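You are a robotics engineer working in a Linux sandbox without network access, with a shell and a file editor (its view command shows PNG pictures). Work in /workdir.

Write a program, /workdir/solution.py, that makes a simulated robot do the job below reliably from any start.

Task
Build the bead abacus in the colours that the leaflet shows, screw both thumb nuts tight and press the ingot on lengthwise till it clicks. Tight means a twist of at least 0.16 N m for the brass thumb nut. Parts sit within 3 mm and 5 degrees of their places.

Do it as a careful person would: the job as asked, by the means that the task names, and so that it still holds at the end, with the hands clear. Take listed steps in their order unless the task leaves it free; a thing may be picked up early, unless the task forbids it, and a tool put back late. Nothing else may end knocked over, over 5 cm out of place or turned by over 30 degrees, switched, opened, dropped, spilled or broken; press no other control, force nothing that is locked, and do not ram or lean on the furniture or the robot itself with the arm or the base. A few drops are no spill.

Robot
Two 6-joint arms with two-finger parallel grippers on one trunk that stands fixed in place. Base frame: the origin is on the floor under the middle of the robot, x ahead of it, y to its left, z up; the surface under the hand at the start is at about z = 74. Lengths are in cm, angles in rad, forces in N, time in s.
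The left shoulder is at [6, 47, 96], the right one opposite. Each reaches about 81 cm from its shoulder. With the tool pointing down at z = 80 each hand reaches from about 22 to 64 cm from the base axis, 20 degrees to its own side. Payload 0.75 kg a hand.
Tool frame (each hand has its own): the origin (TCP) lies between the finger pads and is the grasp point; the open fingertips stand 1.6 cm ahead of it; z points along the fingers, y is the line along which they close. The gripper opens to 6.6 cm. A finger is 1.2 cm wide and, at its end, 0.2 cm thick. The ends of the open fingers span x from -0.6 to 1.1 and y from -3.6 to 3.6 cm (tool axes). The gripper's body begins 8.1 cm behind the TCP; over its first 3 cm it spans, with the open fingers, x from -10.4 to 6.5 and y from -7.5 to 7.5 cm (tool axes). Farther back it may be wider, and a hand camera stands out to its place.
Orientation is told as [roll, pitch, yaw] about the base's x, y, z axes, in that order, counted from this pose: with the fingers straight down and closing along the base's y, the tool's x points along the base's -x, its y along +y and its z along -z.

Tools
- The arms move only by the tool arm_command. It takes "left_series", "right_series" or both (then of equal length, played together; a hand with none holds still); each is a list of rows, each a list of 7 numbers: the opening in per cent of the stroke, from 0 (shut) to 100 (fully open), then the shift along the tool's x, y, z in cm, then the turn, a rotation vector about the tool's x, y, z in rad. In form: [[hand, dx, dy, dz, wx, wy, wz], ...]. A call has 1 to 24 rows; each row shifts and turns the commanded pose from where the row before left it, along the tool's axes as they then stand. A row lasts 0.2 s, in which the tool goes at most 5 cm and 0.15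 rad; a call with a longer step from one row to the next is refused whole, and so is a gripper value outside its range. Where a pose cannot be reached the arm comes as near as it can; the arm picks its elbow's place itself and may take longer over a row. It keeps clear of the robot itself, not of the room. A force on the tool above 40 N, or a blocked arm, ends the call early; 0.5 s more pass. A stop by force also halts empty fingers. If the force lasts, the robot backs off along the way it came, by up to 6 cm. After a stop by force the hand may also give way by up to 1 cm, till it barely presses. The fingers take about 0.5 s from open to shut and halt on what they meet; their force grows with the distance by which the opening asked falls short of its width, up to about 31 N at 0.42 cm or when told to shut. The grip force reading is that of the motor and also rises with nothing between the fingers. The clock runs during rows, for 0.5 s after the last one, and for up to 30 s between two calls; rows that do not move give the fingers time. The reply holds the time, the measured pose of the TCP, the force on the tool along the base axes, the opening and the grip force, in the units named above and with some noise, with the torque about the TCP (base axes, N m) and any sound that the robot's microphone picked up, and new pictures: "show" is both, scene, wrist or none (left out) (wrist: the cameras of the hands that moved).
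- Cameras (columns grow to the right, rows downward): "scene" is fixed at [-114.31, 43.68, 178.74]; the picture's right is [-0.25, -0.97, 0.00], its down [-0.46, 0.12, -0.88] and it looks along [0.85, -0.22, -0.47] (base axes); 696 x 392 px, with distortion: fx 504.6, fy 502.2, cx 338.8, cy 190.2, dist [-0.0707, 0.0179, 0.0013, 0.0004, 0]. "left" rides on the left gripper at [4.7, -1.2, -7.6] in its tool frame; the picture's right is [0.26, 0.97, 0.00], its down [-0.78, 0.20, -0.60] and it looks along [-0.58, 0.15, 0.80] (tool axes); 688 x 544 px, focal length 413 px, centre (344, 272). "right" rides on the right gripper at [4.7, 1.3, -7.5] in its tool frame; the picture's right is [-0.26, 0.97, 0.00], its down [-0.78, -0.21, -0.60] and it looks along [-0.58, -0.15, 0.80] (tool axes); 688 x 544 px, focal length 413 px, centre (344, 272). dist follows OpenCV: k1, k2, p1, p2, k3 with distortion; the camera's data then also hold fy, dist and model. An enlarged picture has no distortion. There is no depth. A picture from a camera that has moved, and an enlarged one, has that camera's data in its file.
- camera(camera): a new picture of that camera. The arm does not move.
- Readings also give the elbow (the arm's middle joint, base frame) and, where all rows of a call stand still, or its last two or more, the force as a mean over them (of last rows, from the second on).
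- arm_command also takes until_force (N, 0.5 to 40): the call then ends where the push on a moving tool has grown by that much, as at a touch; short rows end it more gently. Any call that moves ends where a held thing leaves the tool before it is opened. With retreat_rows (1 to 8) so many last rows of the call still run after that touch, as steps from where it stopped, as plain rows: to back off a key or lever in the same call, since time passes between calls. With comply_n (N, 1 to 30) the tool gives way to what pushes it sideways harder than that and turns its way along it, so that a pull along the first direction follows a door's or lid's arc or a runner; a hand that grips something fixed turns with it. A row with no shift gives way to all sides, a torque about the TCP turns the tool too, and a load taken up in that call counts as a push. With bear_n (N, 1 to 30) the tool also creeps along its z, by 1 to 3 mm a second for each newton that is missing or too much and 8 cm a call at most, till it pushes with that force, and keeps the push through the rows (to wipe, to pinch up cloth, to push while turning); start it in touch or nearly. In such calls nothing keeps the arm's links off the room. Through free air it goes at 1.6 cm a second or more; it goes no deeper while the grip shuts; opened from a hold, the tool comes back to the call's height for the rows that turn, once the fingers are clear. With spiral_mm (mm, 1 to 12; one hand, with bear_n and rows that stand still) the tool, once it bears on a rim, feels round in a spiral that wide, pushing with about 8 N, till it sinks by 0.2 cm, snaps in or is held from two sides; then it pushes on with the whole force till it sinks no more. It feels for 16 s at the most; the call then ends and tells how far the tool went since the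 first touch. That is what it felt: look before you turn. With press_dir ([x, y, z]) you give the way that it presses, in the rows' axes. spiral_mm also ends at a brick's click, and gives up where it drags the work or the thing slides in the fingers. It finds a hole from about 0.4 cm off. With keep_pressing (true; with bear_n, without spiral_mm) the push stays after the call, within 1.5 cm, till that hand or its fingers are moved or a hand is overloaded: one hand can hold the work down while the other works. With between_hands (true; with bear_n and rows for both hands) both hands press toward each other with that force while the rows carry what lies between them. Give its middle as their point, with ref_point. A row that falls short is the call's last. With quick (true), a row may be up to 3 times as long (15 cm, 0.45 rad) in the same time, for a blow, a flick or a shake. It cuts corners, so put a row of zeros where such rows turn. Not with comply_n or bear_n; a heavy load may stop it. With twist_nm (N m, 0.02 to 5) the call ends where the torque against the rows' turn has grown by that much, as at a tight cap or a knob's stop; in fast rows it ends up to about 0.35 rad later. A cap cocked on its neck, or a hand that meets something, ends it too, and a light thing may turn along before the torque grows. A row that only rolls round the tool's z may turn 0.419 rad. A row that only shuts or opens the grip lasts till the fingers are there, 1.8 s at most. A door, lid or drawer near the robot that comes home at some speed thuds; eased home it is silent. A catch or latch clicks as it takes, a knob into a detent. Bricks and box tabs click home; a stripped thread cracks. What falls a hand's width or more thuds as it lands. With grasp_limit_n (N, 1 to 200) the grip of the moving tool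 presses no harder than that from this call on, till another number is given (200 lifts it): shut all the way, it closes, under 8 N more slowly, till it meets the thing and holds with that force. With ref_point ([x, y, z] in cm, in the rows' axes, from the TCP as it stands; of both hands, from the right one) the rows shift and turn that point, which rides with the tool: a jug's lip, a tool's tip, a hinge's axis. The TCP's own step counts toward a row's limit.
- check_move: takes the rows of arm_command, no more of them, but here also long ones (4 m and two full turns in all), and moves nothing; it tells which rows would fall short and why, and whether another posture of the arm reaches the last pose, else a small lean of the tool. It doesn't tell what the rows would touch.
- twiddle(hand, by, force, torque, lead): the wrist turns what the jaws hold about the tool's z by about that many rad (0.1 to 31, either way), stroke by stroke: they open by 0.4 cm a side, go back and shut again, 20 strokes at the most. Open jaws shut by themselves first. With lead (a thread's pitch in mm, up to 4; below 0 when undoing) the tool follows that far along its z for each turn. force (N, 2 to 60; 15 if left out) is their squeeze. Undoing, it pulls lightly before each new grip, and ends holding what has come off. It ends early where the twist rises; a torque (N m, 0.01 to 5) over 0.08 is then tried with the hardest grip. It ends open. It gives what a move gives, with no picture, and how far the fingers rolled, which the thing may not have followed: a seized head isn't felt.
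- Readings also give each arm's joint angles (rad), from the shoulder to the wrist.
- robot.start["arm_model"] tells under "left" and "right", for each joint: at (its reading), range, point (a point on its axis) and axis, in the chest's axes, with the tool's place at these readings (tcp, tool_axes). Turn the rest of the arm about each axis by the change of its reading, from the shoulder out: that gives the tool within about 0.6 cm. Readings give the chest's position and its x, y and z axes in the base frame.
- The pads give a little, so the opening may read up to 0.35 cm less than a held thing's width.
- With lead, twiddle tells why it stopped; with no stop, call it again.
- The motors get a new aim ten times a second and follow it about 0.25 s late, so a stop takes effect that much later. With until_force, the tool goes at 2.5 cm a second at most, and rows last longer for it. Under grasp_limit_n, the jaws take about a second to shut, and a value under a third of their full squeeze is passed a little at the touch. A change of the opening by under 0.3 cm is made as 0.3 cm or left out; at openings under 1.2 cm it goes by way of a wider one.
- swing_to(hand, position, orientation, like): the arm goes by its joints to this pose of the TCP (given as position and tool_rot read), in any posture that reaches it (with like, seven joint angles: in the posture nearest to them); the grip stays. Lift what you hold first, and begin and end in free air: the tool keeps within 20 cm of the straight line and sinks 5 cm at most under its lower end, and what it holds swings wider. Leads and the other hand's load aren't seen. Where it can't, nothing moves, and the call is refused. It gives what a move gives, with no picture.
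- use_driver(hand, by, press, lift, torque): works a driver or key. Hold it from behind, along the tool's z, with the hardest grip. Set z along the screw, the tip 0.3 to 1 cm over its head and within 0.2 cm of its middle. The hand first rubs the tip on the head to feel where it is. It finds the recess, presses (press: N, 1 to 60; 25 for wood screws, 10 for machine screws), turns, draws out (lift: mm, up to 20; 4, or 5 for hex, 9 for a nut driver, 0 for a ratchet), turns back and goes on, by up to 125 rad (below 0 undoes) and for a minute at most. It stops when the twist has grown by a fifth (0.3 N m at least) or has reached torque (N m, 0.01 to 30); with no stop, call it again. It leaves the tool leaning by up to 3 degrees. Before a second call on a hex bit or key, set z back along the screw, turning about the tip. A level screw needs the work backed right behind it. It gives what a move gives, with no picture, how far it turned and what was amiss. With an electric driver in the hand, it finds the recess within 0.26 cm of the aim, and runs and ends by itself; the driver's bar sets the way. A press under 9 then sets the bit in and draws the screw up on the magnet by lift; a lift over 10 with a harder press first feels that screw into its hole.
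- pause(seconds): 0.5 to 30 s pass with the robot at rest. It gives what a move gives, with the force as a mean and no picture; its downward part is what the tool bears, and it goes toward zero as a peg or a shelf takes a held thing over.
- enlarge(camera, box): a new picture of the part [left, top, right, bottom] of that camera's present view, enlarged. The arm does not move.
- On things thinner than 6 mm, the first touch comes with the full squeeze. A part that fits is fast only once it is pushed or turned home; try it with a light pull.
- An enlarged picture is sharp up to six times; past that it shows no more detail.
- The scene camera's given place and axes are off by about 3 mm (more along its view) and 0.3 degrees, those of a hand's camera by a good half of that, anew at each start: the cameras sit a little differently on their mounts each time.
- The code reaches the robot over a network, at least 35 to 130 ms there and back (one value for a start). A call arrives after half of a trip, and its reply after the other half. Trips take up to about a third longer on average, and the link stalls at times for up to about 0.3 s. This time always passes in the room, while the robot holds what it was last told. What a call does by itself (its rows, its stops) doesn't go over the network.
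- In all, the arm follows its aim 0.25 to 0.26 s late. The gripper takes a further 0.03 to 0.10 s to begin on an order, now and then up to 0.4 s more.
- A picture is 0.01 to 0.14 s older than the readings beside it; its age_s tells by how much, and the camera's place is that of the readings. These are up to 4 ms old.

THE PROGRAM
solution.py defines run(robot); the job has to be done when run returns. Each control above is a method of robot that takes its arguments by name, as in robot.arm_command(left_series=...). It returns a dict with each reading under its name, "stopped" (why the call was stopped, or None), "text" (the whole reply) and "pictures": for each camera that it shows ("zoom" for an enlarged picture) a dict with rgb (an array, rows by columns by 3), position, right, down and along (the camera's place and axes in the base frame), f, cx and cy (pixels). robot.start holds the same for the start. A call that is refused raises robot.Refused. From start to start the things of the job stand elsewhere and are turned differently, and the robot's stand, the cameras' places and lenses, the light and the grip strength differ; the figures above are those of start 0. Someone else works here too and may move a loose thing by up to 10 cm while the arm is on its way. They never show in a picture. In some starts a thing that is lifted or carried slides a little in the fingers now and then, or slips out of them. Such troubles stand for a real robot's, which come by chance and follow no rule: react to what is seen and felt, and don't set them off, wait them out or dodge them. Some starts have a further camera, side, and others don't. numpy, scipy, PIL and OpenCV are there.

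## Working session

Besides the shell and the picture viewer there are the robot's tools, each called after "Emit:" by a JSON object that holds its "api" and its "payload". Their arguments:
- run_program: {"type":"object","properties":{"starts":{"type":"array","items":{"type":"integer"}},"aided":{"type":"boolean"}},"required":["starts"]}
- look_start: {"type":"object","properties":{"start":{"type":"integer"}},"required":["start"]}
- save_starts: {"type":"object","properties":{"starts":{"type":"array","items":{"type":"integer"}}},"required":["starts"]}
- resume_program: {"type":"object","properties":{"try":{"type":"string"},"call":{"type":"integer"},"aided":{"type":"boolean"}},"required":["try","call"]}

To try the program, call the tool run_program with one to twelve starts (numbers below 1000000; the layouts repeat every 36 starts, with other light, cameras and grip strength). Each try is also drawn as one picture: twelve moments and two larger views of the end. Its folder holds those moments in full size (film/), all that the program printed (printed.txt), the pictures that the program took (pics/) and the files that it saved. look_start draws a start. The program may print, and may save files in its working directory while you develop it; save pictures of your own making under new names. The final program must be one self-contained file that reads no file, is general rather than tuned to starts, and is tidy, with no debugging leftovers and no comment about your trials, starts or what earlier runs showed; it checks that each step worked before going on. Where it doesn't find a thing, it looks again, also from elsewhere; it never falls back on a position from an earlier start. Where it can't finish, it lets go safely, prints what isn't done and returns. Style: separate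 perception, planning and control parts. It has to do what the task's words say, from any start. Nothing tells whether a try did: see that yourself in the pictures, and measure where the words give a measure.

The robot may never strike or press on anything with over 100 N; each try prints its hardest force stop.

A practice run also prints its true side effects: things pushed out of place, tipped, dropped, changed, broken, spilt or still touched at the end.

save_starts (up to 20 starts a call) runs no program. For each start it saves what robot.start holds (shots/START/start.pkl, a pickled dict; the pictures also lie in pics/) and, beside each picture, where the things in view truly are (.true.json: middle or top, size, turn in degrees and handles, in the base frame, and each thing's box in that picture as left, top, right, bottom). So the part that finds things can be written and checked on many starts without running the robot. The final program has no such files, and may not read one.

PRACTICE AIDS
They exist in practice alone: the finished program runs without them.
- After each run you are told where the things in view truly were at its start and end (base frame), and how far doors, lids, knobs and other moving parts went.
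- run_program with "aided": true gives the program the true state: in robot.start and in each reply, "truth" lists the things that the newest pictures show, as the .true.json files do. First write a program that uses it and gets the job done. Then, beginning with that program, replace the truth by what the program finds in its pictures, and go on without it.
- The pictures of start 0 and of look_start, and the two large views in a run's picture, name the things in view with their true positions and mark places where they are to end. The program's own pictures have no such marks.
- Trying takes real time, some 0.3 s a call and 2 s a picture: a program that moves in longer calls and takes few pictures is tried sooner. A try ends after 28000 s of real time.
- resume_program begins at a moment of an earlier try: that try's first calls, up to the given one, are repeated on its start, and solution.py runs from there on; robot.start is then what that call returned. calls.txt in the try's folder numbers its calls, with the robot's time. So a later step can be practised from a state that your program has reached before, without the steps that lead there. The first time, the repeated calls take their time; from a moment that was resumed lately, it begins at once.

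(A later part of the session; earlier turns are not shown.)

```bash
cd /workdir && cat src/a_head.py src/b_geometry.py src/g_planning.py
```

```text
"""Builds the bead abacus with two soft arms and their hand cameras.

Lengths are in cm, angles in rad, forces in N. The file has five parts: geometry,
the kit's shapes, perception, planning, control; the job itself comes last.
"""
from collections import Counter
from contextlib import contextmanager, suppress
from dataclasses import dataclass, field
from functools import cached_property
from itertools import islice, product

import cv2
import numpy as np
from numpy.linalg import inv, norm
from scipy import ndimage
from scipy.optimize import least_squares
from scipy.spatial import ConvexHull
from scipy.spatial.transform import Rotation

rad = np.radians
# ---------------------------------------------------------------- geometry

DOWN = np.diag([-1.0, 1.0, -1.0])       # tool axes with the fingers straight down
UP = np.array([0.0, 0.0, 1.0])


def rotation(vector):
    return cv2.Rodrigues(np.asarray(vector, float))[0]


def rotation_vector(matrix):
    return Rotation.from_matrix(matrix).as_rotvec()


def about(axis, angle):
    """Rotations about the x, y or z axis (0, 1, 2); takes an array of angles too."""
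    angle = np.asarray(angle, float)
    i, j = (axis + 1) % 3, (axis + 2) % 3
    R = np.zeros(angle.shape + (3, 3))
    R[..., axis, axis] = 1
    R[..., i, i] = R[..., j, j] = np.cos(angle)
    R[..., j, i] = np.sin(angle)
    R[..., i, j] = -np.sin(angle)
    return R


def pose(position=(0, 0, 0), R=np.eye(3)):
    position, R = np.asarray(position, float), np.asarray(R, float)
    T = np.zeros(np.broadcast_shapes(position.shape[:-1], R.shape[:-2]) + (4, 4))
    T[..., :3, :3], T[..., :3, 3], T[..., 3, 3] = R, position, 1
    return T


def upright(x, y, z, yaw=0.0):
    return pose([x, y, z], about(2, yaw))


def shifted(T, shift):
    return pose(T[..., :3, 3] + shift, T[..., :3, :3])


def apply(T, points):
    return np.asarray(points, float) @ np.swapaxes(T[..., :3, :3], -1, -2) + (
        T[:3, 3] if T.ndim == 2 else T[..., None, :3, 3])


def yaw_of(T):
    return np.arctan2(T[1, 0], T[0, 0])


def lean_of(T):
    """Angle between a frame's z axis and the vertical, whichever way up."""
    return np.arccos(min(abs(T[2, 2]), 1.0))


def wrap(angle, period=2 * np.pi):
    return (angle + period / 2) % period - period / 2


def grid(*axes):
    return np.stack(np.meshgrid(*axes, indexing="ij"), -1).reshape(-1, len(axes))


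def outline_gap(xy, T, size, corner=0.0):
    """Distance of points outside (positive) or inside a rectangle with rounded corners."""
    local = np.abs((xy - T[:2, 3]) @ T[:2, :2]) - np.divide(size[:2], 2) + corner
    return norm(np.maximum(local, 0), axis=-1) + np.minimum(local.max(-1), 0) - corner


def tool_axes(heading, tilt=0.0, roll=0.0):
    """Fingers down, their tips swung out towards `heading` by `tilt`, then rolled."""
    return about(2, heading) @ about(1, -np.asarray(tilt)) @ DOWN @ about(2, roll)


class Kinematics:
    """Closed-form model of one arm: waist, shoulder, elbow and a three-joint wrist."""
    UPPER = np.array([5.955, 0.0, 30.0])
    FOREARM = 30.0
    HAND = 19.975
    JOINTS = [0, 1, 3, 4, 5, 6]         # the readings hold one unused entry
    MARGIN = np.array([0.15, 0.05, 0.15, 0.15, 0.15, 0.15])

    def __init__(self, start, side):
        model = start["arm_model"][side]
        self.shoulder = np.add(start["chest position"], model["point"][1])
        mirror = np.sign(model["axis"][0][2])
        self.signs = np.array([mirror, 1, 1, mirror, 1, mirror])
        self.low, self.high = np.array(model["range"])[self.JOINTS].T

    def links(self, q):
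        """Elbow position, wrist position and tool pose."""
        a = np.moveaxis(q * self.signs, -1, 0)
        R = about(2, a[0]) @ about(1, a[1])
        elbow = self.shoulder + R @ self.UPPER
        R = R @ about(1, a[2])
        wrist = elbow + R[..., 2] * self.FOREARM
        R = R @ about(2, a[3]) @ about(1, a[4]) @ about(2, a[5])
        return elbow, wrist, pose(wrist + R[..., 2] * self.HAND, R)

    def forward(self, q):
        return self.links(q)[2]

    def inverse(self, T):
        """Joint angles with the elbow up and the wrist bent down; NaN out of reach."""
        d = T[..., :3, 3] - self.HAND * T[..., :3, 2] - self.shoulder
        span, upper, fore = np.linalg.norm(d, axis=-1), np.linalg.norm(self.UPPER), self.FOREARM
        with np.errstate(invalid="ignore"):
            line = np.arccos(d[..., 2] / span)
            first = line - np.arccos((upper**2 + span**2 - fore**2) / (2 * upper * span))
            second = line + np.arccos((fore**2 + span**2 - upper**2) / (2 * fore * span))
        waist = np.arctan2(d[..., 1], d[..., 0])
        lift = first - np.arctan2(self.UPPER[0], self.UPPER[2])
        M = np.swapaxes(about(2, waist) @ about(1, second), -1, -2) @ T[..., :3, :3]
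        return self.signs * np.stack([
            waist, lift, second - lift, np.arctan2(M[..., 1, 2], M[..., 0, 2]),
            np.arccos(np.clip(M[..., 2, 2], -1, 1)), np.arctan2(M[..., 2, 1], -M[..., 2, 0])], -1)

    def jacobian(self, q, point=(0, 0, 0)):
        """Shift of a point of the tool (cm) and turn of the tool (rad) per rad of each joint."""
        step = 1e-5
        T, moved = self.forward(q), self.forward(q + step * np.eye(6))
        shift = (moved - T)[:, :3] @ np.append(point, 1)
        return np.hstack([shift, rotation_vector(moved[:, :3, :3] @ T[:3, :3].T)]).T / step

    def comfortable(self, q):
        """Well inside the joint ranges, with the elbow and the wrist not stretched out."""
        inside = ((q > self.low + self.MARGIN) & (q < self.high - self.MARGIN)).all(-1)
        return inside & (q[..., 2] > 0.55) & (q[..., 4] > 0.2) & (np.abs(q[..., 3]) < 1.3)
# ---------------------------------------------------------------- planning: room to move


def hand_balls(sign, opening):
    """Balls (x, y, z, radius) that enclose a hand with a little to spare, in its tool frame."""
    balls = [(x, y, -9.3, 2.2) for x in (-1.9, 1.9) for y in np.linspace(-6.1, 6.1, 6)]
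    balls += [(5.3, -1.3 * sign, -8.4, 2.2), (4.0, 0, -11.5, 2.6)]
    balls += [(x, 0, -12.6, 3.5) for x in (-9, -6, -3)] + [(0, 0, z, 4.2) for z in (-13.5, -17, -20)]
    for z in (1.3, 0.6, -0.3, -1.4, -2.8, -4.4, -6.2):
        half_width, half_thick = 0.7 + 0.28 * (1.6 - z), 0.12 + 0.17 * (1.6 - z)
        balls += [(i * (half_width - half_thick), j * (opening / 2 + half_thick), z, half_thick + 0.15)
                  for i in (-1, 0, 1) for j in (-1, 1)]
    return np.array(balls)


def part_balls(kind, held):
    """The same for a part with the pose `held` in the tool frame."""
    length, width, height = SIZE[kind]
    radius = min(width / 2, 1.5)
    centres = grid(*(np.linspace(radius - size / 2, size / 2 - radius, int(size / 2))
                     for size in (length, width)), [height / 2])
    if kind == "foot":
        centres = np.vstack([centres, grid(RODS + POSTS, [0], [5, 8, 11, 14, 16.5])])
    return np.insert(apply(held, centres), 3, radius, axis=1)


def forearm_points(elbow, wrist):
    return wrist[..., None, :] + np.linspace(0.15, 0.75, 4)[:, None] * (elbow - wrist)[..., None, :]


def swept_rings(model, q):
    """The room, with some to spare, of an arm whose upright hand turns: (centre, reach, radius)."""
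    elbow, wrist, tool = model.links(q)
    rings = {(z, round(np.hypot(x, y), 1), radius) for x, y, z, radius in hand_balls(1, 4.0)}
    return ([(tool[:3, 3] - z * UP, reach, radius + 1.5) for z, reach, radius in rings]
            + [(point, 0.0, 5.5) for point in forearm_points(elbow, wrist)])


class Room:
    """What an arm has to keep clear of: upright prisms, rings, the leaflet and strange things."""
    OWN_BODY = [(upright(0, 0, 0), (34.6, 130, 83.5), 0.0),
                (upright(6, 47, 0), (17, 17, 100), 8.5), (upright(6, -47, 0), (17, 17, 100), 8.5)]

    def __init__(self, scene, without=None, foot=None, girth=0.0, rings=()):
        """`foot` puts the foot elsewhere; a `girth` boxes in all that is to be built on it."""
        self.scene, self.rings = scene, rings
        self.foot = foot = scene.foot.pose if foot is None else foot
        parts = [part for part in scene.parts if part is not without]
        self.prisms = list(self.OWN_BODY)
        if without is not scene.foot:
            parts += [Part("foot", foot)] + [Part(p.kind, foot @ p.pose) for p in scene.mounted]
            pins = [(x, 0.3, top) for x, top in PIN_TOP.items()]
            pins += [(x, *step) for x in POSTS for step in ((1.05, BEAM_SEAT), (0.62, RAIL_SEAT))]
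            self.prisms += [(foot @ upright(x, 0, 0), (2 * radius, 2 * radius, top), radius)
                            for x, radius, top in pins]
        if girth:
            self.prisms.append((foot, (2 * POSTS[1] + girth + 1, girth, PIN_TOP[0]), 0.0))
        self.prisms += [(part.pose, SIZE[part.kind], corner_of(part.kind)) for part in parts]

    def clearance(self, model, q, balls, over_table=False):
        """The least gap, up to 3 cm, that the hand and forearm leave at each row of angles."""
        elbow, wrist, tool = model.links(q)
        points = np.concatenate([apply(tool, balls[:, :3]), forearm_points(elbow, wrist)], 1)
        radii = np.append(balls[:, 3], [4.0] * 4)
        gap = (apply(inv(self.scene.leaflet), points) @ LEAFLET.planes[:, :3].T
               + LEAFLET.planes[:, 3]).max(-1) - 0.7
        height = points[..., 2] - self.scene.table
        cells = Plan.cell(points[..., :2])
        for top, distance in self.scene.to_clutter.items():
            gap = np.minimum(gap, np.hypot(distance[cells], np.maximum(height - top, 0)))
        if over_table:
            gap = np.minimum(gap, height)
        for centre, reach, radius in self.rings:
            aside = np.maximum(norm(points[..., :2] - centre[:2], axis=-1) - reach, 0)
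            gap = np.minimum(gap, np.hypot(aside, points[..., 2] - centre[2]) - radius)
        for T, size, corner in self.prisms:
            above = points[..., 2] - T[2, 3] - size[2]
            near = above < radii + 3
            aside = outline_gap(points[near][:, :2], T, size, corner)
            gap[near] = np.minimum(gap[near], np.hypot(np.maximum(aside, 0), np.maximum(above[near], 0)))
        return np.minimum((gap - radii).min(1), 3.0)

    def strain(self, model, tools, balls, want=1.2):
        """A cost for each series of tool poses: endless if one is out of reach or collides.

        A series that begins where something has gone wrong before costs more.
        """
        q = model.inverse(tools)
        cost = np.full(tools.shape[:-3], np.inf)
        usable = model.comfortable(q).all(-1)
        if usable.any():
            q = q[usable]
            gap = self.clearance(model, q.reshape(-1, 6), balls).reshape(q.shape[:2]).min(1)
            awkward = ((q[..., 3] / 0.8) ** 2 + (q[..., 5] / 2.6) ** 4
                       + 10 * np.maximum(0.95 - q[..., 2], 0) ** 2
                       + 5 * np.maximum(0.7 - q[..., 4], 0) ** 2).max(1)
            cost[usable] = np.where(gap > 0, awkward + 4 * np.maximum(1 - gap / want, 0) ** 2, np.inf)
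        for miss in self.scene.misses:
            off = inv(miss) @ tools[..., 0, :, :]
            cost += 4 * ((norm(off[..., :3, 3], axis=-1) < 2) & (off[..., 0, 0] > 0.8))
        return cost

    def route(self, model, start, goal, balls):
        """The shortest clear way by a few via points, as joint angles; None if there is none."""
        def drawn_back(q, heights, pulls):
            T = model.forward(q)
            inward = np.append((model.shoulder - T[:3, 3])[:2], 0)
            shifts = [UP * (z - T[2, 3]) + inward / norm(inward) * pull
                      for z, pull in product(heights, pulls) if z > T[2, 3] + 1]
            found = model.inverse(shifted(T, np.reshape(shifts, (-1, 3))))
            return [[via] for via in found if model.comfortable(via) and abs(via[5] - q[5]) < 1]

        def length(way):
            return sum(np.abs((b - a) * [50, 50, 35, 25, 25, 15]).max() + 4 for a, b in zip(way, way[1:]))

        def is_clear(a, b):
            key = a.tobytes() + b.tobytes()
            if key not in known:
                q = np.linspace(a, b, int(length([a, b]) / 1.5))
                places = model.forward(q)[:, :3, 3]
                allowed = [gap - 0.3 + 0.15 * norm(places - end, axis=1) for gap, end in ends]
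                need = np.minimum(np.minimum(*allowed), 2.0)
                known[key] = (self.clearance(model, q, balls, True) >= need).all()
            return known[key]

        both = np.array([start, goal])
        ends = list(zip(self.clearance(model, both, balls, True), model.forward(both)[:, :3, 3]))
        heights, known = self.scene.table + np.array([8, 14, 21, 25, 30]), {}
        first, last = ([[]] + drawn_back(q, heights, (0, 5, 12)) for q in both)
        middle = [[]] + drawn_back((start + goal) / 2, heights[2:], (0, 10, 20))
        ways = [[start, *a, *b, *c, goal] for a, b, c in product(first, middle, last)]
        for way in sorted(ways, key=length):
            if all(is_clear(a, b) for a, b in zip(way, way[1:])):
                return way[1:]
        return None


# ---------------------------------------------------------------- planning: grasps and moves

TURNS = rad(np.arange(0, 360, 15))
LOOK_BACK = 6.0                 # how far the hand stands back from a part to look at it
LIFT = 4.0                      # how far a part is lifted straight up
GIRTH, SAFE_GIRTH = 3.0, 4.2    # the abacus's thickness, and that with room for a misplaced foot
STROKE = (-2.8, 2.6)            # the wrist's roll at the start and the end of a stroke on a nut


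def steps_for(rows):
    """The building steps, each a list of slots: parts with their poses in the foot's frame."""
    heights = [FOOT_SIZE[2] + 1.6 * level for level in range(4)] + [BEAM_SEAT + SIZE["beam"][2]]
    *lower, upper = ([Part(colour, upright(x, 0, z)) for colour, x in zip(row, RODS)]
                     for row, z in zip(rows, heights))
    return [*lower, [Part("beam", upright(0, 0, BEAM_SEAT))], upper,
            [Part("rail", upright(0, 0, RAIL_SEAT))],
            [Part("nut", upright(x, 0, RAIL_TOP)) for x in POSTS],
            [Part("ingot", upright(0, 0, RAIL_TOP))]]


def grip_width(kind):
    return 0.56 if kind == "foot" else SIZE[kind][1] - 0.1


def opening_for(kind):
    """How far the fingers open to go round a part."""
    return grip_width(kind) + (1.5 if kind in ROUND else 1.9)


def grasps(kind, tilts, offsets=(0,), skews=(0,)):
    """Ways to hold a part: its poses in the tool frame as it lies and once gripped, and costs."""
    height, tips = {"nut": (0.9, 0.45), "ingot": (1.5, 0.5), "foot": (15.6, 14.5)}.get(kind, (0.9, 0.3))
    tilt, offset, skew = grid(rad(tilts), offsets, rad(skews)).T
    along = (tips + 1.6 * np.cos(tilt) + 0.6 * np.abs(np.sin(tilt)) - height) / np.cos(tilt)
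    lying, gripped = (inv(pose(np.outer(offset, [1, 0, 0]) + UP * height - along[:, None] * R[..., 2], R))
                      for R in (tool_axes(skew, tilt), tool_axes(skew * (kind not in BARS), tilt)))
< truncated lines 322-364 >
...ol pose and its cost."""
    best = cost.argmin(1)
    return tools[np.arange(len(best)), best], cost.min(1)


def picks(arm, part, held, room):
    """For each hold the tool pose in which to pick a part up or set it down, and its cost."""
    tools = tool_poses(part.kind, part.pose, held)
    way = [backed_off(tools, d) for d in (0, 1.5, 3.5, LOOK_BACK)] + [shifted(tools, LIFT * UP)]
    balls = hand_balls(arm.sign, opening_for(part.kind))
    return cheapest(tools, room.strain(arm.model, np.stack(way, -3), balls))


def fittings(arm, slot, held, room):
    """For each hold the tool pose with the part's underside at its pin's tip, and its cost.

    For a nut the camera should see the abacus from the side, and the wrist have room to turn.
    """
    tools = tool_poses(slot.kind, room.foot @ upright(slot.pose[0, 3], 0, tip_of(slot)), held)
    way = [shifted(tools, UP * dz) for dz in (0, 3.5, release_height(slot) - tip_of(slot))]
    balls = hand_balls(arm.sign, grip_width(slot.kind) + 0.8)
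    cost = room.strain(arm.model, np.stack(way, -3), balls, want=0.7)
    if slot.kind == "nut":
        rolled = np.nan_to_num(arm.model.inverse(tools)[..., 5] * arm.model.signs[5])
        cost += 8 * (tools[..., :3, 0] @ room.foot[:3, 0]) ** 2 + 10 * np.maximum(rolled - 0.8, 0) ** 2
    return cheapest(tools, cost)


def steadying(arm, room):
    """The tool pose in which to hold the rail's end, clear of the other hand's rings, and its cost."""
    held = grasps("rail", (-40, -33, -26, -19, 19, 26, 33, 40), (-8.5, 8.5))[0]
    tools, cost = picks(arm, Part("rail", room.foot @ upright(0, 0, RAIL_SEAT)), held, room)
    return tools[cost.argmin()], cost.min()


@dataclass
class Task:
    """Pick a part with this tool pose, then fit it in `slot`, or let go at `drop` to have it at `goal`."""
    cost: float
    arm: object
    part: Part
    tool: np.ndarray
    slot: Part = None
    drop: np.ndarray = None
    goal: np.ndarray = None


def cheapest_task(tasks):
    return min((task for task in tasks if task.cost < np.inf), key=lambda task: task.cost, default=None)


class Planner:
    """Decides which arm takes which part next, and where it puts it."""

    def __init__(self, arms, scene, slots):
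        self.arms, self.scene = arms, scene
        self.slots = [slot for slot in slots if slot not in scene.mounted]

    def fittings(self, arm, slot, foot):
        """An arm's tool poses and costs for a slot; for a nut, the other has to steady the abacus."""
        held, _, cost = holds(slot.kind, for_fitting=True)
        tools, end = fittings(arm, slot, held, Room(self.scene, foot=foot))
        if slot.kind == "nut" and end[0] < np.inf:
            rings = swept_rings(arm.model, arm.model.inverse(shifted(tools[0], -0.5 * UP)))
            end += steadying(arm.partner, Room(self.scene, foot=foot, rings=rings))[1]
        return tools, cost + end

    def plan_fitting(self, slots, parts, foot, busy=None, girth=0.0):
        """The easiest way to put one of the parts straight into one of the slots."""
        tasks = []
        for arm, kind in product(self.arms, dict.fromkeys(part.kind for part in parts)):
            held = holds(kind, for_fitting=True)[0]
            ends = [(slot, self.fittings(arm, slot, foot)[1]) for slot in slots if slot.kind == kind]
            for part in (part for part in parts if ends and part.kind == kind):
                tools, start = picks(arm, part, held, Room(self.scene, part, foot, girth))
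                for slot, end in ends:
                    total = start + end + 2.0 * (arm is not busy)
                    tasks.append(Task(total.min(), arm, part, tools[total.argmin()], slot))
        return cheapest_task(tasks)

    def plan_regrip(self, slot, seen):
        """How to grip a part that stands on its pin with the pose `seen`, but isn't fastened."""
        part, tasks = Part(slot.kind, self.scene.foot.pose @ seen), []
        for arm in self.arms:
            (tool,), (cost,) = self.fittings(arm, slot, self.scene.foot.pose)
            tasks.append(Task(cost, arm, part, shifted(tool, UP * (seen[2, 3] - tip_of(slot))), slot))
        return cheapest_task(tasks)

    def plan_carry(self, part, goals, is_useful=lambda goal: True):
        """A way to carry a part to one of the first goals that are any use."""
        lying, gripped, cost = holds(part.kind, for_fitting=False)
        room = Room(self.scene, without=part)
        starts = {arm: picks(arm, part, lying, Room(self.scene) if part.kind == "foot" else room)
                  for arm in self.arms}
        tasks = []
        for goal in goals:
            for arm, (tools, start) in starts.items():
                usable = np.flatnonzero(start < np.inf)
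                if len(usable) and norm(goal[:2, 3] - arm.model.shoulder[:2]) < 74:
                    drops, end = picks(arm, Part(part.kind, goal), gripped[usable], room)
                    total = (cost + start)[usable] + end
                    best = total.argmin()
                    if total[best] < np.inf and is_useful(goal):
                        tasks.append(Task(total[best], arm, part, tools[usable[best]],
                                          drop=drops[best], goal=goal))
            if len(tasks) >= 8:
                break
        return cheapest_task(tasks)

    def fitters(self, slot, foot):
        """The arms that can fill a slot with the foot at this pose, each with its cost per hold."""
        costs = {arm: self.fittings(arm, slot, foot)[1] for arm in self.arms}
        return {arm: cost for arm, cost in costs.items() if cost.min() < np.inf}

    def spots(self, part, arms, foot, away_from=()):
        """Free poses on the table within easy reach of one of the arms, nearest first."""
        scene = self.scene
        yaws = [0.0] if part.kind in ROUND else TURNS[:12:2]
        x, y, yaw = grid(np.arange(24, 56, 2.0), np.arange(-50, 51, 2.0), yaws).T
        poses = pose(np.stack([x, y, np.full_like(x, scene.table)], 1), about(2, yaw))
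        points = apply(poses, np.insert(Part(part.kind, np.eye(4)).outline, 2, 0, axis=1))
        xy = points[..., :2]
        reach = np.min([norm(poses[:, :2, 3] - arm.model.shoulder[:2], axis=1) for arm in arms], 0)
        gaps = [other.gap(xy) - 2.0 for other in scene.parts if other is not part]
        gaps += [other.gap(xy) - 6.0 for other in away_from]
        if part is not scene.foot:
            gaps += [Part("foot", T).gap(xy) - 4.0 for T in (foot, scene.foot.pose)]
        gaps += [distance[Plan.cell(xy)] - 3.0 for distance in (scene.to_edge, *scene.to_clutter.values())]
        gaps += [-apply(inv(scene.leaflet), points)[..., 1] - 5.0]
        way = norm(poses[:, :2, 3] - part.xy, axis=1)
        free = (np.min(gaps, (0, 2)) > 0) & (reach > 27) & (reach < 57) & (way > 2)
        return poses[free][(way + 0.8 * np.abs(reach - 42))[free].argsort()][:300]

    def plan_nearer(self, part, slots, foot, away_from=()):
        """A carry after which the part can go straight into one of the slots."""
        ends = {}
        for slot in (slot for slot in slots if slot.kind == part.kind):
            for arm, cost in self.fitters(slot, foot).items():
                ends[arm] = np.minimum(cost, ends.get(arm, np.inf))
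        if not ends:
            return None
        held, room = holds(part.kind, for_fitting=True)[0], Room(self.scene, part, foot, SAFE_GIRTH + 0.6)

        def is_useful(goal):
            return any((picks(arm, Part(part.kind, goal), held, room)[1] + cost).min() < cost.min() + 4
                       for arm, cost in ends.items())

        return self.plan_carry(part, self.spots(part, ends, foot, away_from), is_useful)

    def plan_supply(self, slots, busy):
        """Fit a part if one lies right; else bring one to where it does, or make room round one."""
        foot, parts = self.scene.foot.pose, self.scene.parts
        wanted = [part for part in parts if any(part.kind == slot.kind for slot in slots)]
        task = self.plan_fitting(slots, wanted, foot, busy)
        for part in wanted:
            task = task or self.plan_nearer(part, slots, foot)
        for part, other in product(wanted, parts):
            if other is not part and other.gap(part.outline).min() < 4:
                task = task or self.plan_nearer(other, self.slots, foot, away_from=[part])
        return task

    def serves(self, site):
        """Whether with the foot there either arm can fill each slot, and one at least those on top."""
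        kinds = {(slot.kind not in COLOURS and slot.kind, slot.pose[0, 3]): slot for slot in self.slots}
        return all(len(self.fitters(slot, site)) > (slot.kind not in FASTENED) for slot in kinds.values())

    def in_the_way(self, site):
        """The parts that lie on a site, or so near that the foot would box them in."""
        gaps = {part: Part("foot", site).gap(part.outline).min() for part in self.scene.parts}
        margin, girth = (-np.inf, GIRTH) if site is self.scene.foot.pose else (1.5, SAFE_GIRTH)
        return [part for part in sorted(gaps, key=gaps.get) if gaps[part] < margin
                or gaps[part] < 10 and not self.plan_fitting(self.slots, [part], site, girth=girth)]

    def sites(self):
        """Poses for the foot between the arms, first those where little has to be cleared away."""
        scene = self.scene

        def cost(site):
            foot = Part("foot", site)
            crowd = sum(np.clip(1.3 - foot.gap(part.outline).min() / 5, 0, 1) for part in scene.parts)
            return crowd + ((site[0, 3] - 29) / 3) ** 2 + (site[1, 3] / 2.5) ** 2

        def is_free(site):
            cells = Plan.cell(Part("foot", site).outline)
            return min(scene.to_edge[cells].min() - 2, scene.to_clutter[3.0][cells].min() - 1) > 0

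        sites = [upright(x, y, scene.table, yaw)
                 for x, y, yaw in grid(np.arange(27, 39), [-2, 0, 2], rad([80, 90, 100]))]
        return filter(self.serves, [scene.foot.pose, *sorted(filter(is_free, sites), key=cost)])

    def plan_siting(self):
        """The next carry on the way to having the foot at a good site; None if there is none to do."""
        foot, stuck = self.scene.foot, []
        for site in islice(self.sites(), 10):
            blocking = self.in_the_way(site)
            if not blocking and site is foot.pose:
                return None
            tasks = ((self.plan_nearer(part, self.slots, site) for part in blocking) if blocking
                     else [self.plan_carry(foot, [site])])
            if task := next(filter(None, tasks), None):
                return task
            stuck = stuck or [Part("foot", site), *blocking]
        return self.plan_carry(foot, self.spots(foot, self.arms, foot.pose, stuck))

    def next_task(self, step, busy):
        """What to do next for the slots of this step; None if nothing can be done."""
        slots = [slot for slot in step if slot in self.slots]
        if self.scene.mounted:
            return self.plan_supply(slots, busy) or self.plan_siting()
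        return self.plan_siting() or self.plan_supply(slots, busy)


# ---------------------------------------------------------------- planning: where to look from

ROUND_OF_VIEWS = [(29, 16, 106, -8, -19, 6), (33, 38, 108, 19, -25, 34), (55, 30, 113, 106, -40, 15),
                  (51, 45, 104, -75, -25, 25), (37, 39, 111, -105, -27, 1), (24, 36, 108, -72, -22, 0)]
PARKED = (30, 45, 104, -30, 0, 0)


def station(arm, x, y, z, heading, tilt, roll):
    """A tool pose of the left arm, given in cm and degrees, or its mirror image for the right."""
    return pose([x, arm.sign * y, z], tool_axes(*rad([arm.sign * heading, tilt, arm.sign * roll])))


def round_of_views(arm, count):
    """Poses that show the table on this arm's side; each further round looks from elsewhere."""
    change = [(0, 0, 0, 0, 0, 0), (1, -5, 1, 12, 4, -15), (-1, 3, 1, -12, 2, 20)][count % 3]
    tools = np.array([station(arm, *np.add(place, change)) for place in ROUND_OF_VIEWS])
    return tools[arm.model.comfortable(arm.model.inverse(tools))]


def shown(arm, tools, marks, in_hand):
    """For each tool pose, which marks are in the picture and not behind the shapes in the hand."""
    local = apply(inv(tools), marks).reshape(-1, 3)
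    lens = Camera(arm.first_picture, arm.mount)
    visible = lens.inside(lens.project(local), 15) & ~lens.hidden(local, in_hand, margin=0.3)
    return visible.reshape(len(tools), -1)


def plan_look(arms, scene, marks, facings, distances, bodies, tried):
    """An arm and its pose to see marks from about one of the directions, past the given bodies.

    It keeps away from the camera places that have been `tried`.
    """
    R = tool_axes(*grid(TURNS, rad(np.arange(-30, 61, 15)), rad([-45, 0, 45])).T)
    options = []
    for (rank, arm), distance in product(enumerate(arms), distances):
        sight = [-1.5, 0, 12] - arm.mount[:3, 3]
        sight = R @ sight / norm(sight)
        eyes = marks.mean(0) - distance * sight
        tools = pose(eyes - R @ arm.mount[:3, 3], R)
        visible = shown(arm, tools, marks, [(finger_shape(FULL_OPENING), np.eye(4))])
        cost = (Room(scene).strain(arm.model, tools[:, None], hand_balls(arm.sign, FULL_OPENING), want=3)
                + (np.arccos((-sight @ np.transpose(facings)).max(1) * 0.999) / 0.5) ** 2 + 1.5 * rank
                + sum(6 * np.exp(-(norm(eyes - eye, axis=1) / 12) ** 2) for eye in tried)
                + np.where(tools[:, 2, 3] < scene.table + 12, np.inf, 0))
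        for k in (cost - 10 * visible.mean(1)).argsort()[:20]:
            clear = ~Camera(arm.first_picture, tools[k] @ arm.mount).hidden(marks, bodies)
            options.append((cost[k] - 10 * (visible[k] & clear).mean(), arm, tools[k]))
    cost, arm, tool = min(options, key=lambda option: option[0])
    return (arm, tool) if cost < np.inf else None


def plan_sighting(arm, scene, slot, tool, held, tried):
    """A pose above the pins, turned like `tool`, in which they show past the held part."""
    shifts = grid([-4, -2, 0, 2], [-5, -3.5, -2, 0, 2, 3.5, 5], [2.0, 3.5, 5.0, 7.0])
    level = about(2, yaw_of(tool))
    tools = shifted(tool, shifts @ level.T + UP * (max(PIN_TOP.values()) - tip_of(slot)))
    marks = np.array([[x, 0, top - depth] for depth in (0, 2, 6) for x, top in PIN_TOP.items()])
    worth = np.repeat([2.0, 0.7, 0.7], len(PIN_TOP)) * (1 + 2 * (marks[:, 0] == slot.pose[0, 3]))
    marks = apply(scene.foot.pose, marks)
    in_hand = [(finger_shape(grip_width(slot.kind)), np.eye(4)), (SHAPES[slot.kind], held)]
    cost = (Room(scene).strain(arm.model, tools[:, None], hand_balls(arm.sign, grip_width(slot.kind)))
            + 0.5 * norm(shifts, axis=1) - shown(arm, tools, marks, in_hand) @ worth
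            + sum(4 * np.exp(-(norm(tools[:, :3, 3] - T[:3, 3], axis=1) / 2) ** 2) for T in tried))
    return tools[cost.argmin()] if cost.min() < np.inf else None
```

```bash
cd /workdir && cat src/h_arm.py src/i_hand.py
```

```text
# ---------------------------------------------------------------- control: one arm


class Setback(Exception):
    """A step did not go as it should; it may be tried again after a fresh look."""


class Lost(Setback):
    """A part has slipped out of the fingers."""


class Arm:
    """Drives one arm by its joints, allowing for their offsets, sag and friction."""
    PLAY = np.array([0.0055, 0.0113, 0.0072, 0.003, 0.001, 0.0055])     # half the friction band
    LEARNING = np.array([0.4, 0.6, 0.4, 0.3, 0.3, 0.3])
    STIFFNESS = np.array([130.0, 260.0, 230.0, 60.0, 80.0, 15.0])       # N m per rad
    SAG = 1e-4 * np.array([[0, 6.7, 0, 0, 0, 0], [0, 2.7, 3.2, 0, 0, 0], [0, 1.3, 1.7, 0, 3.0, 0]])
    ROW_SHIFT, ROW_TURN = 4.4, 0.135

    def __init__(self, robot, side):
        self.robot, self.side, self.partner = robot, side, None
        self.sign = 1 if side == "left" else -1
        self.model = Kinematics(robot.start, side)
        self.reply = robot.start
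        self.offsets = np.zeros(6)          # true joint angles minus their readings
        self.bias = np.zeros(6)             # how far they trail beyond sag and friction
        self.command = self._command_for(self.q)
        self.opening = FULL_OPENING
        self.first_picture = robot.start["pictures"][side]
        self.told_mount = inv(self.told_pose) @ camera_frame(self.first_picture)
        self.mount = self.told_mount        # the camera in the tool frame
        self.roll_frictions = []            # twists that it took to roll the empty hand
        self.sounds = ""

    # readings

    @property
    def told_pose(self):
        R = Rotation.from_euler("xyz", self.reply[self.side + "_tool_rot"]).as_matrix()
        return pose(self.reply[self.side + "_position"], R @ DOWN)

    @property
    def reading(self):
        listed = np.array(self.reply[self.side + "_joint angles"])[Kinematics.JOINTS]
        return self._joints_at(self.told_pose, listed)

    def _joints_at(self, T, about_these):
        exact = self.model.inverse(T)
        return exact if np.all(np.abs(exact - about_these) < 0.05) else about_these

    @property
    def q(self):
        return self.reading + self.offsets

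    @property
    def pose(self):
        return self.model.forward(self.q)

    @property
    def width(self):
        return self.reply[self.side + "_gripper_width"]

    @property
    def push(self):
        """How hard the tool is pushed upward."""
        return self.reply.get(self.side + "_mean force", self.reply[self.side + "_wrist_force"])[2]

    @property
    def twist(self):
        """The torque with which the wrist turns the tool about its z axis."""
        return -self.told_pose[:3, 2] @ self.reply[self.side + "_moment"]

    @property
    def torque(self):
        """What of that twist reaches the thing between the fingers."""
        return self.twist - np.median(self.roll_frictions or 0.1)

    def snapshot(self):
        """A picture from this hand with the joint readings that belong to it."""
        picture = self.robot.camera(camera=self.side)["pictures"][self.side]
        return picture, self._joints_at(camera_frame(picture) @ inv(self.told_mount), self.reading)

    def view_of(self, picture, readings):
        tool = self.model.forward(readings + self.offsets)
        return View(picture, tool @ self.mount, [(finger_shape(self.width), tool)])

    def view(self):
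        return self.view_of(*self.snapshot())

    # commands

    def _call(self, name, **arguments):
        try:
            self.reply = getattr(self.robot, name)(**arguments)
        except self.robot.Refused as refusal:
            raise Setback(f"a move of the {self.side} arm was refused: {refusal}") from None
        self.sounds += "".join(line for line in self.reply["text"].splitlines()
                               if line.startswith("heard"))
        stop = self.reply["stopped"]
        if stop:
            self.command = self._command_for(self.q)
            if "left the tool" in stop:
                raise Lost(f"a part slipped out of the {self.side} hand")
            raise Setback(f"the {self.side} arm was {stop}")

    def _send(self, steps):
        """Plays rows of [shift, turn]."""
        percent = float(np.clip(100 * self.opening / FULL_OPENING, 0, 100))
        rows = [[percent, *map(float, step)] for step in steps]
        for first in range(0, len(rows), 24):
            self._call("arm_command", **{self.side + "_series": rows[first:first + 24]})

    def _steps(self, start, end, speed):
        """Rows that take the commanded joints evenly from start to end, easing in and out."""
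        def between(shares):
            T = self.model.forward(start + np.outer(shares, end - start))
            step = inv(T[:-1]) @ T[1:]
            return np.hstack([step[:, :3, 3], rotation_vector(step[:, :3, :3])])

        probe = between(np.linspace(0, 1, 17))
        rows = 16 / speed * max(norm(probe[:, :3], axis=1).max() / self.ROW_SHIFT,
                                norm(probe[:, 3:], axis=1).max() / self.ROW_TURN)
        sizes = [1.0] if rows < 0.4 else [0.5, *[1.0] * int(np.ceil(max(rows - 1.3, 0))), 0.55, 0.25]
        return list(between(np.append(0, np.cumsum(sizes)) / np.sum(sizes)))

    def _drive(self, commands, speed, rest=1):
        steps = []
        for command in commands:
            steps += self._steps(self.command, command, speed)
            self.command = command
        self._send(steps + [np.zeros(6)] * rest)

    def _command_for(self, q, way=0):
        """The command that brings the joints to q when they come from the given directions."""
        elbow, wrist, tool = self.model.links(q)
        outward = about(2, q[0] * self.model.signs[0])[:, 0]
        levers = np.diff([self.model.shoulder, elbow, wrist, tool[:3, 3]], axis=0) @ outward
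        return q - self.offsets - levers @ self.SAG + self.bias + self.PLAY * way

    def follow(self, path, speed=1.0, free=True):
        """Goes through joint angles in turn. In free air it learns how far the arm trails."""
        previous, command, commands = self.q, self.command, []
        for q in path:
            way = np.sign(q - previous) * (np.abs(q - previous) > 0.0015)
            command = np.where(way != 0, self._command_for(q, way), command)
            commands.append(command)
            before, previous = previous, q
        self._drive(commands, speed)
        if free:
            moved = (self.q - before) * way > 0.001
            self.bias = self.bias + np.where(moved, self.LEARNING * np.clip(q - self.q, -0.015, 0.015),
                                             0.002 * way)

    def joints_for(self, tool):
        q = self.model.inverse(tool)
        if not np.all((q - self.offsets > self.model.low) & (q - self.offsets < self.model.high)):
            raise Setback(f"a pose is out of the {self.side} arm's reach")
        return q

    def move(self, tool, speed=0.5, free=True):
        """A short, nearly straight move."""
        self.follow([self.joints_for(tool)], speed, free)

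    def swing(self, tool):
        """A move by the robot's own planner, which also puts the command beyond doubt."""
        command = self._command_for(self.joints_for(tool))
        T = self.model.forward(command)
        self._call("swing_to", hand=self.side, position=T[:3, 3].tolist(),
                   orientation=Rotation.from_matrix(T[:3, :3] @ DOWN).as_euler("xyz").tolist(),
                   like=np.insert(command, 2, 0.0).tolist())
        self.command = command

    def aim(self, goal, point, tolerance, sinking=False):
        """Sets a point of the tool over its place in the goal pose, and the tool's yaw as well.

        Only the wrist moves, whose joints stick least. With `sinking` it allows for the
        sideways drift of `sink`. Returns how far off the point stays.
        """
        for tries_left in range(8, -1, -1):
            J = self.model.jacobian(self.q, point)
            miss = apply(goal, point) - apply(self.pose, point)
            miss = miss[:2] - sinking * J[:2, 1] / J[2, 1] * miss[2]
            turn = rotation_vector(goal[:3, :3] @ self.pose[:3, :3].T)[2]
            off = np.hypot(norm(miss), tolerance[0] / tolerance[1] * turn)
            if off < tolerance[0] or not tries_left:
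                return off
            step = np.clip(np.linalg.solve(J[[0, 1, 5], 3:], [*miss, turn]), -0.1, 0.1)
            self.follow([self.q + np.append([0, 0, 0], step)])

    def sink(self, depth, point=(0, 0, 0)):
        """Lowers a point of the tool by the shoulder alone, so that no other joint can stray.

        Returns by how much it fell short.
        """
        step, goal = -depth / self.model.jacobian(self.q, point)[2, 1], self.pose[2, 3] - depth
        self.follow([self.q + step * np.eye(6)[1]], speed=0.15, free=False)
        return self.pose[2, 3] - goal

    def press(self, force, over):
        """Presses down by `force` more, and steers the TCP back over the given place."""
        J = self.model.jacobian(self.q)
        steer = np.linalg.solve(J, [*(over - self.pose[:2, 3]), 0, 0, 0, 0])
        self._drive([self.command - force * J[2] / 100 / self.STIFFNESS + 0.7 * steer], 0.15, rest=2)

    def relax(self):
        """Stops pushing and twisting: the command goes to where the arm is."""
        resting = self._command_for(self.q)
        strained = np.abs(self.command - resting) > self.PLAY + 0.006
        if strained.any():
            self._drive([np.where(strained, resting, self.command)], 0.3, rest=0)

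    def roll(self, angle, per_row):
        """Turns the tool about its z axis."""
        rows = int(abs(angle) / per_row) + 1
        self.command = self.command + np.eye(6)[5] * self.model.signs * angle
        self._send([[0, 0, 0, 0, 0, angle / rows]] * rows + [np.zeros(6)])

    @property
    def rolled(self):
        """How far the wrist is turned about the tool's z axis from the middle of its range."""
        return self.reading[5] * self.model.signs[5]

    def grip(self, opening):
        self.opening = opening
        self._send([np.zeros(6)] * 2)
# ---------------------------------------------------------------- control: handling the parts

TIGHT = 0.16            # N m, the least twist on a nut
SEATING = 0.08          # N m, the twist that shows a nut to have met the rail
PITCH = 0.1             # of the studs' thread
FREE_TURN = 22.0        # how far a nut surely turns before it meets the rail
SNAP_FORCE = 33.0       # N, the hardest push on the ingot


class Hand:
    """What one arm does with the parts. Every action checks its outcome or raises a Setback."""

    def __init__(self, arm, scene, rings=()):
        self.arm, self.scene = arm, scene
        self.rings = rings          # the room that the other arm takes, if it isn't parked
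        self.held = None            # the part in the fingers, with its pose in the tool frame

    def travel(self, tool):
        arm, scene = self.arm, self.scene
        balls = hand_balls(arm.sign, max(arm.opening, arm.width))
        if self.held:
            balls = np.vstack([balls, part_balls(self.held.kind, self.held.pose)])
        heavy = self.held is not None and self.held.kind == "foot"
        room = Room(scene, without=scene.foot if heavy else None, rings=self.rings)
        way = room.route(arm.model, arm.q, arm.joints_for(tool), balls)
        if way is None:
            raise Setback(f"the {arm.side} arm has no clear way")
        arm.follow(way, speed=0.35 if heavy else 0.8 if self.held else 1.0)

    def park(self):
        self.arm.opening = FULL_OPENING
        self.travel(station(self.arm, *PARKED))

    def rise(self, height, speed=0.3):
        self.arm.move(shifted(self.arm.pose, UP * height), speed)

    def settle(self, tool, point, heights):
        """Brings a point of the tool near its place, within the given heights above it."""
        for _ in range(4):
            self.arm.move(tool, speed=0.25)
            miss = apply(self.arm.pose, point) - apply(tool, point)
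            if norm(miss[:2]) < 0.45 and heights[0] < miss[2] < heights[1]:
                return
            if miss[2] > 0.8:
                break
        if norm(miss) > 0.7:
            raise Setback(f"the {self.arm.side} hand doesn't get to where it should")

    def close_on(self, kind):
        self.arm.grip(0.0)
        if abs(self.arm.width - grip_width(kind)) > 0.35:
            raise Setback(f"the fingers didn't close on the {kind}")

    def let_go(self, room=0.8):
        self.arm.relax()
        self.arm.grip(min(self.arm.width + room, FULL_OPENING))
        self.held = None

    # picking up and setting down

    def perform(self, task):
        """Carries out a task; if it fails with the part in hand, puts that back first."""
        unladen, origin = self.arm.bias, None
        try:
            origin = self.pick(task.part, task.tool)
            self.rise(LIFT, speed=0.2)
            if task.slot:
                self.fit(task.slot)
            else:
                self.set_down(task.drop, unladen)
                task.part.pose = task.goal
                self.scene.parts += [task.part] * (task.part is not self.scene.foot)
        except Lost:
            raise
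        except Setback:
            if origin is None:
                self.scene.misses.append(task.tool)
            elif self.held and self.arm.width > 0.3:
                self.rise(2.0)
                self.set_down(origin, unladen)
            raise

    def refasten(self, task):
        """Grips a part that already stands on its pin, and fastens it."""
        self.pick(task.part, task.tool)
        self.finish(task.slot, self.scene.foot.pose, fresh=False)

    def pick(self, part, tool):
        """Grips a part that a close look has confirmed; returns the tool's pose."""
        arm, scene = self.arm, self.scene
        held = inv(tool) @ part.pose
        arm.opening, arm.sounds = opening_for(part.kind), ""
        self.travel(backed_off(tool, LOOK_BACK))
        view = arm.view()
        found = locate_foot(view, scene, part.pose) if part is scene.foot else locate_part(view, scene, part)
        if found is None:
            raise Setback(f"the {part.kind} part isn't where it was")
        tool = upright(*found[:3, 3], yaw_of(found)) @ inv(held)
        arm.move(backed_off(tool, 2.2))
        self.settle(tool, (0, 0, 1), heights=(-0.4, 0.2))
        arm.aim(tool, (0, 0, 1), tolerance=(0.15, 0.03))
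        self.close_on(part.kind)
        if part.kind in BARS:               # one that lies askew swings into line with the fingers
            grip = pose(apply(arm.pose, (0, 0, 1)))
            found = grip @ upright(0, 0, 0, wrap(yaw_of(tool) - yaw_of(found), np.pi)) @ inv(grip) @ found
        held = inv(arm.pose) @ found
        held[1, 3] = 0.0
        self.held = Part(part.kind, held)
        if part is not scene.foot:
            self.measure_hold(arm.view())
        scene.parts = [other for other in scene.parts if other is not part]
        return arm.pose

    def set_down(self, tool, unladen):
        """The last bit goes by the command that suits an empty hand, so the table takes the load."""
        arm = self.arm
        self.travel(shifted(tool, LIFT * UP))
        arm.move(shifted(tool, 1.3 * UP), speed=0.2)
        if self.held.kind == "foot":
            arm.bias = unladen
        arm.move(tool, speed=0.1, free=False)
        if arm.width < 0.3:
            raise Setback(f"the {self.held.kind} part was lost on the way")
        self.let_go(room=1.5)
        arm.move(backed_off(arm.pose, LOOK_BACK), speed=0.3)

    # putting parts on the pins

    def measure_hold(self, view):
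        held = locate_held(view, self.arm.pose, self.held)
        if held is None:
            raise Setback(f"the {self.held.kind} part doesn't show between the fingers")
        self.held.pose = held

    def measure_foot(self, view, expected, reach):
        """The foot's pose in this view, past the held part."""
        held = (SHAPES[self.held.kind], self.arm.pose @ self.held.pose)
        foot = locate_foot(view, self.scene, expected, [held], reach)
        if foot is not None:
            self.scene.place_foot(foot)
        return foot

    def height_in(self, foot):
        """How high the held part's underside is in the foot."""
        return (inv(foot) @ self.arm.pose @ self.held.pose)[2, 3]

    def fit(self, slot):
        arm, scene, tried = self.arm, self.scene, []
        for _ in range(4):
            (tool,), (cost,) = fittings(arm, slot, self.held.pose[None], Room(scene))
            sighting = plan_sighting(arm, scene, slot, tool, self.held.pose, tried)
            if cost == np.inf or sighting is None:
                break
            tried.append(sighting)
            self.travel(sighting)
            view = arm.view()
            self.measure_hold(view)
            foot = self.measure_foot(view, scene.foot.pose, reach=2)
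            if foot is None and len(tried) > 1:
                raise Setback("the foot isn't where it was")
            if foot is not None and (foot := self.thread(slot, foot)) is not None:
                return self.finish(slot, foot)
            scene.misses.append(tool)
        raise Setback(f"the {slot.kind} part doesn't go on its pin")

    def thread(self, slot, foot):
        """Lowers the held part over its pin's tip. Returns the foot's pose, or None after a miss."""
        arm, tip = self.arm, tip_of(slot)

        def goal(height):
            return over_pin(slot, foot, height, arm.pose, self.held.pose)

        arm.move(goal(max(tip + 1.5, 18.3)))
        self.settle(goal(tip + 0.65), self.held.pose[:3, 3], heights=(-0.35, 0.5))
        view = arm.view()
        self.measure_hold(view)
        closer = self.measure_foot(view, foot, reach=0) if slot.kind in ROUND else None
        foot = foot if closer is None else closer
        point = self.held.pose[:3, 3]
        arm.aim(goal(tip), point, tolerance=(0.08, 0.1 if slot.kind in ROUND else 0.012), sinking=True)
        depth, enough = {"nut": (0.6, None), "ingot": (0.8, 0.35)}.get(slot.kind, (1.0, 0.45))
        short = arm.sink(self.height_in(foot) - tip + depth, point)
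        if slot.kind == "nut":
            threaded = self.start_nut(foot, touching=short > 0.2)
        else:
            self.measure_hold(arm.view())
            threaded = self.height_in(foot) < tip - enough
        if not threaded:
            self.rise(2.0)
        return foot if threaded else None

    def finish(self, slot, foot, fresh=True):
        """Takes a threaded part home, fastens it if it is one to be fastened, and withdraws."""
        arm = self.arm
        if slot.kind == "nut":
            nut, self.held = upright(*(arm.pose @ self.held.pose)[:3, 3]), None
            with Hand(arm.partner, self.scene, swept_rings(arm.model, arm.q)).steadying():
                self.screw(nut, free_turn=FREE_TURN * fresh)
        elif slot.kind == "ingot":
            self.snap(foot)
        elif slot.kind in BARS:
            self.slide_down(slot, foot)
        else:
            arm.sink(max(self.height_in(foot) - release_height(slot), 0.0))
        self.let_go()
        self.scene.mounted.append(slot)
        self.withdraw()

    def withdraw(self):
        """Straight up, till the fingertips are above the abacus."""
        height = self.scene.table + RAIL_TOP + 5.5 - self.arm.pose[2, 3]
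        for _ in range(steps := int(np.ceil(height / 5))):
            self.rise(height / steps)

    def slide_down(self, slot, foot):
        seat, point = release_height(slot), self.held.pose[:3, 3]
        for _ in range(12):
            if self.height_in(foot) < seat + 0.25:
                return
            goal = over_pin(slot, foot, max(self.height_in(foot) - 1.2, seat), self.arm.pose, self.held.pose)
            self.arm.move(goal, speed=0.1, free=False)
            self.arm.aim(goal, point, tolerance=(0.15, 0.015))
        self.rise(tip_of(slot) - self.height_in(foot))
        raise Setback(f"the {slot.kind} sticks on the way down")

    def snap(self, foot):
        """Sets the threaded ingot lengthwise, and presses harder and harder till it clicks."""
        arm = self.arm
        skew, self.held = wrap(yaw_of(inv(foot) @ arm.pose @ self.held.pose), np.pi), None
        if abs(skew) > 0.02:
            arm.roll(skew, per_row=0.1)
        over = arm.pose[:2, 3]
        for _ in range(16):
            arm.press(3.5, over)
            if "snap" in arm.sounds or "click" in arm.sounds:
                return
            if arm.push > SNAP_FORCE:
                break
        raise Setback("the ingot doesn't click")

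    # screwing

    def start_nut(self, foot, touching):
        """Gives the nut a first turn, and tries with a light pull whether its thread has caught."""
        arm = self.arm
        nut, self.held = self.held, None
        if not touching:
            arm.sink(0.5)
        arm.roll(0.7, per_row=0.15)
        before, height = arm.view(), arm.pose[2, 3]
        for pull in (0.7, 1.0, 1.3, 1.6):
            if arm.pose[2, 3] < height + 0.3:
                arm.sink(-pull)
        caught = came_along(before, arm.view(), (self.scene.shape_of(self.scene.foot), foot),
                            (SHAPES["nut"], arm.pose @ nut.pose))
        if caught:
            arm.sink(arm.pose[2, 3] - height + 0.3)
        self.held = nut
        return caught

    def take_nut(self, nut):
        """Winds the open hand back and grips the nut on its stud, right on the wrist's axis.

        Two looks from opposite sides cancel the camera's errors. Returns the nut's pose.
        """
        arm, offsets = self.arm, []
        for roll in (STROKE[0] + np.pi, STROKE[0]):
            arm.roll(roll - arm.rolled, per_row=0.38)
            arm.roll_frictions.append(abs(arm.twist))
            seen = locate_nut(arm.view(), nut)
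            if seen is not None:
                offsets.append(seen[:2, 3] - apply(arm.pose, (0, 0, 1))[:2])
        if not offsets:
            raise Setback("the nut doesn't show on its stud")
        nut = upright(*(apply(arm.pose, (0, 0, 1))[:2] + np.mean(offsets, 0)), nut[2, 3])
        tool = nut @ pose(UP * 2.05, tool_axes(yaw_of(arm.pose) + np.pi))
        if lean_of(arm.pose) > 0.03 or abs(arm.pose[2, 3] - tool[2, 3]) > 0.2:
            self.settle(tool, (0, 0, 1), heights=(-0.2, 0.2))
        arm.aim(tool, (0, 0, 1), tolerance=(0.08, 0.2))
        self.close_on("nut")
        return nut

    @contextmanager
    def steadying(self):
        """Holds the rail's free end, so that the abacus can't turn along with the other hand."""
        arm = self.arm
        tool, cost = steadying(arm, Room(self.scene, rings=self.rings))
        if cost == np.inf:
            raise Setback("the other hand can't get at the abacus")
        arm.opening = opening_for("rail") + 0.8
        self.travel(backed_off(tool, LOOK_BACK))
        try:
            arm.move(backed_off(tool, 2.2))
            self.settle(tool, (0, 0, 1), heights=(-0.3, 0.25))
            arm.aim(tool, (0, 0, 1), tolerance=(0.2, 0.04))
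            self.close_on("rail")
            arm.relax()
            yield
        finally:
            arm.grip(opening_for("rail") + 0.8)
            arm.move(backed_off(tool, LOOK_BACK), speed=0.3)
            self.park()

    def screw(self, nut, free_turn):
        """Turns the gripped nut down, stroke by stroke, till it is tight.

        It is known to turn freely for `free_turn`. From there on the twist is read at short steps,
        since fingers that slip on a tight nut soon roll off it.
        """
        arm, margin = self.arm, 0.055
        for _ in range(14):
            start, torque = arm.rolled, 0.0
            with suppress(Lost):
                while torque < SEATING and (room := STROKE[1] - arm.rolled) > 0.1:
                    turn = min(max(free_turn, 0.45), room, 3.0)
                    arm.roll(turn, per_row=0.25)
                    torque, free_turn = arm.torque, free_turn - turn
                if torque >= SEATING:
                    free_turn, torque = 0.0, self.tighten()
            turned = arm.rolled - start
            arm.relax()
            arm.grip(opening_for("nut"))
            if torque > TIGHT + margin:
                return
            margin *= 0.7 if torque > TIGHT else 1.0
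            nut = self.take_nut(shifted(nut, -UP * PITCH * turned / (2 * np.pi)))
        raise Setback("the nut doesn't come tight")

    def tighten(self):
        """A few slow turns, till the twist is well over the least. Returns how high it got."""
        arm, torques = self.arm, [self.arm.torque]
        for _ in range(3):
            if max(torques) < TIGHT + 0.1 and arm.rolled < STROKE[1] + 0.1:
                arm.roll(0.2, per_row=0.07)
                torques.append(arm.torque)
        return max(torques)
```

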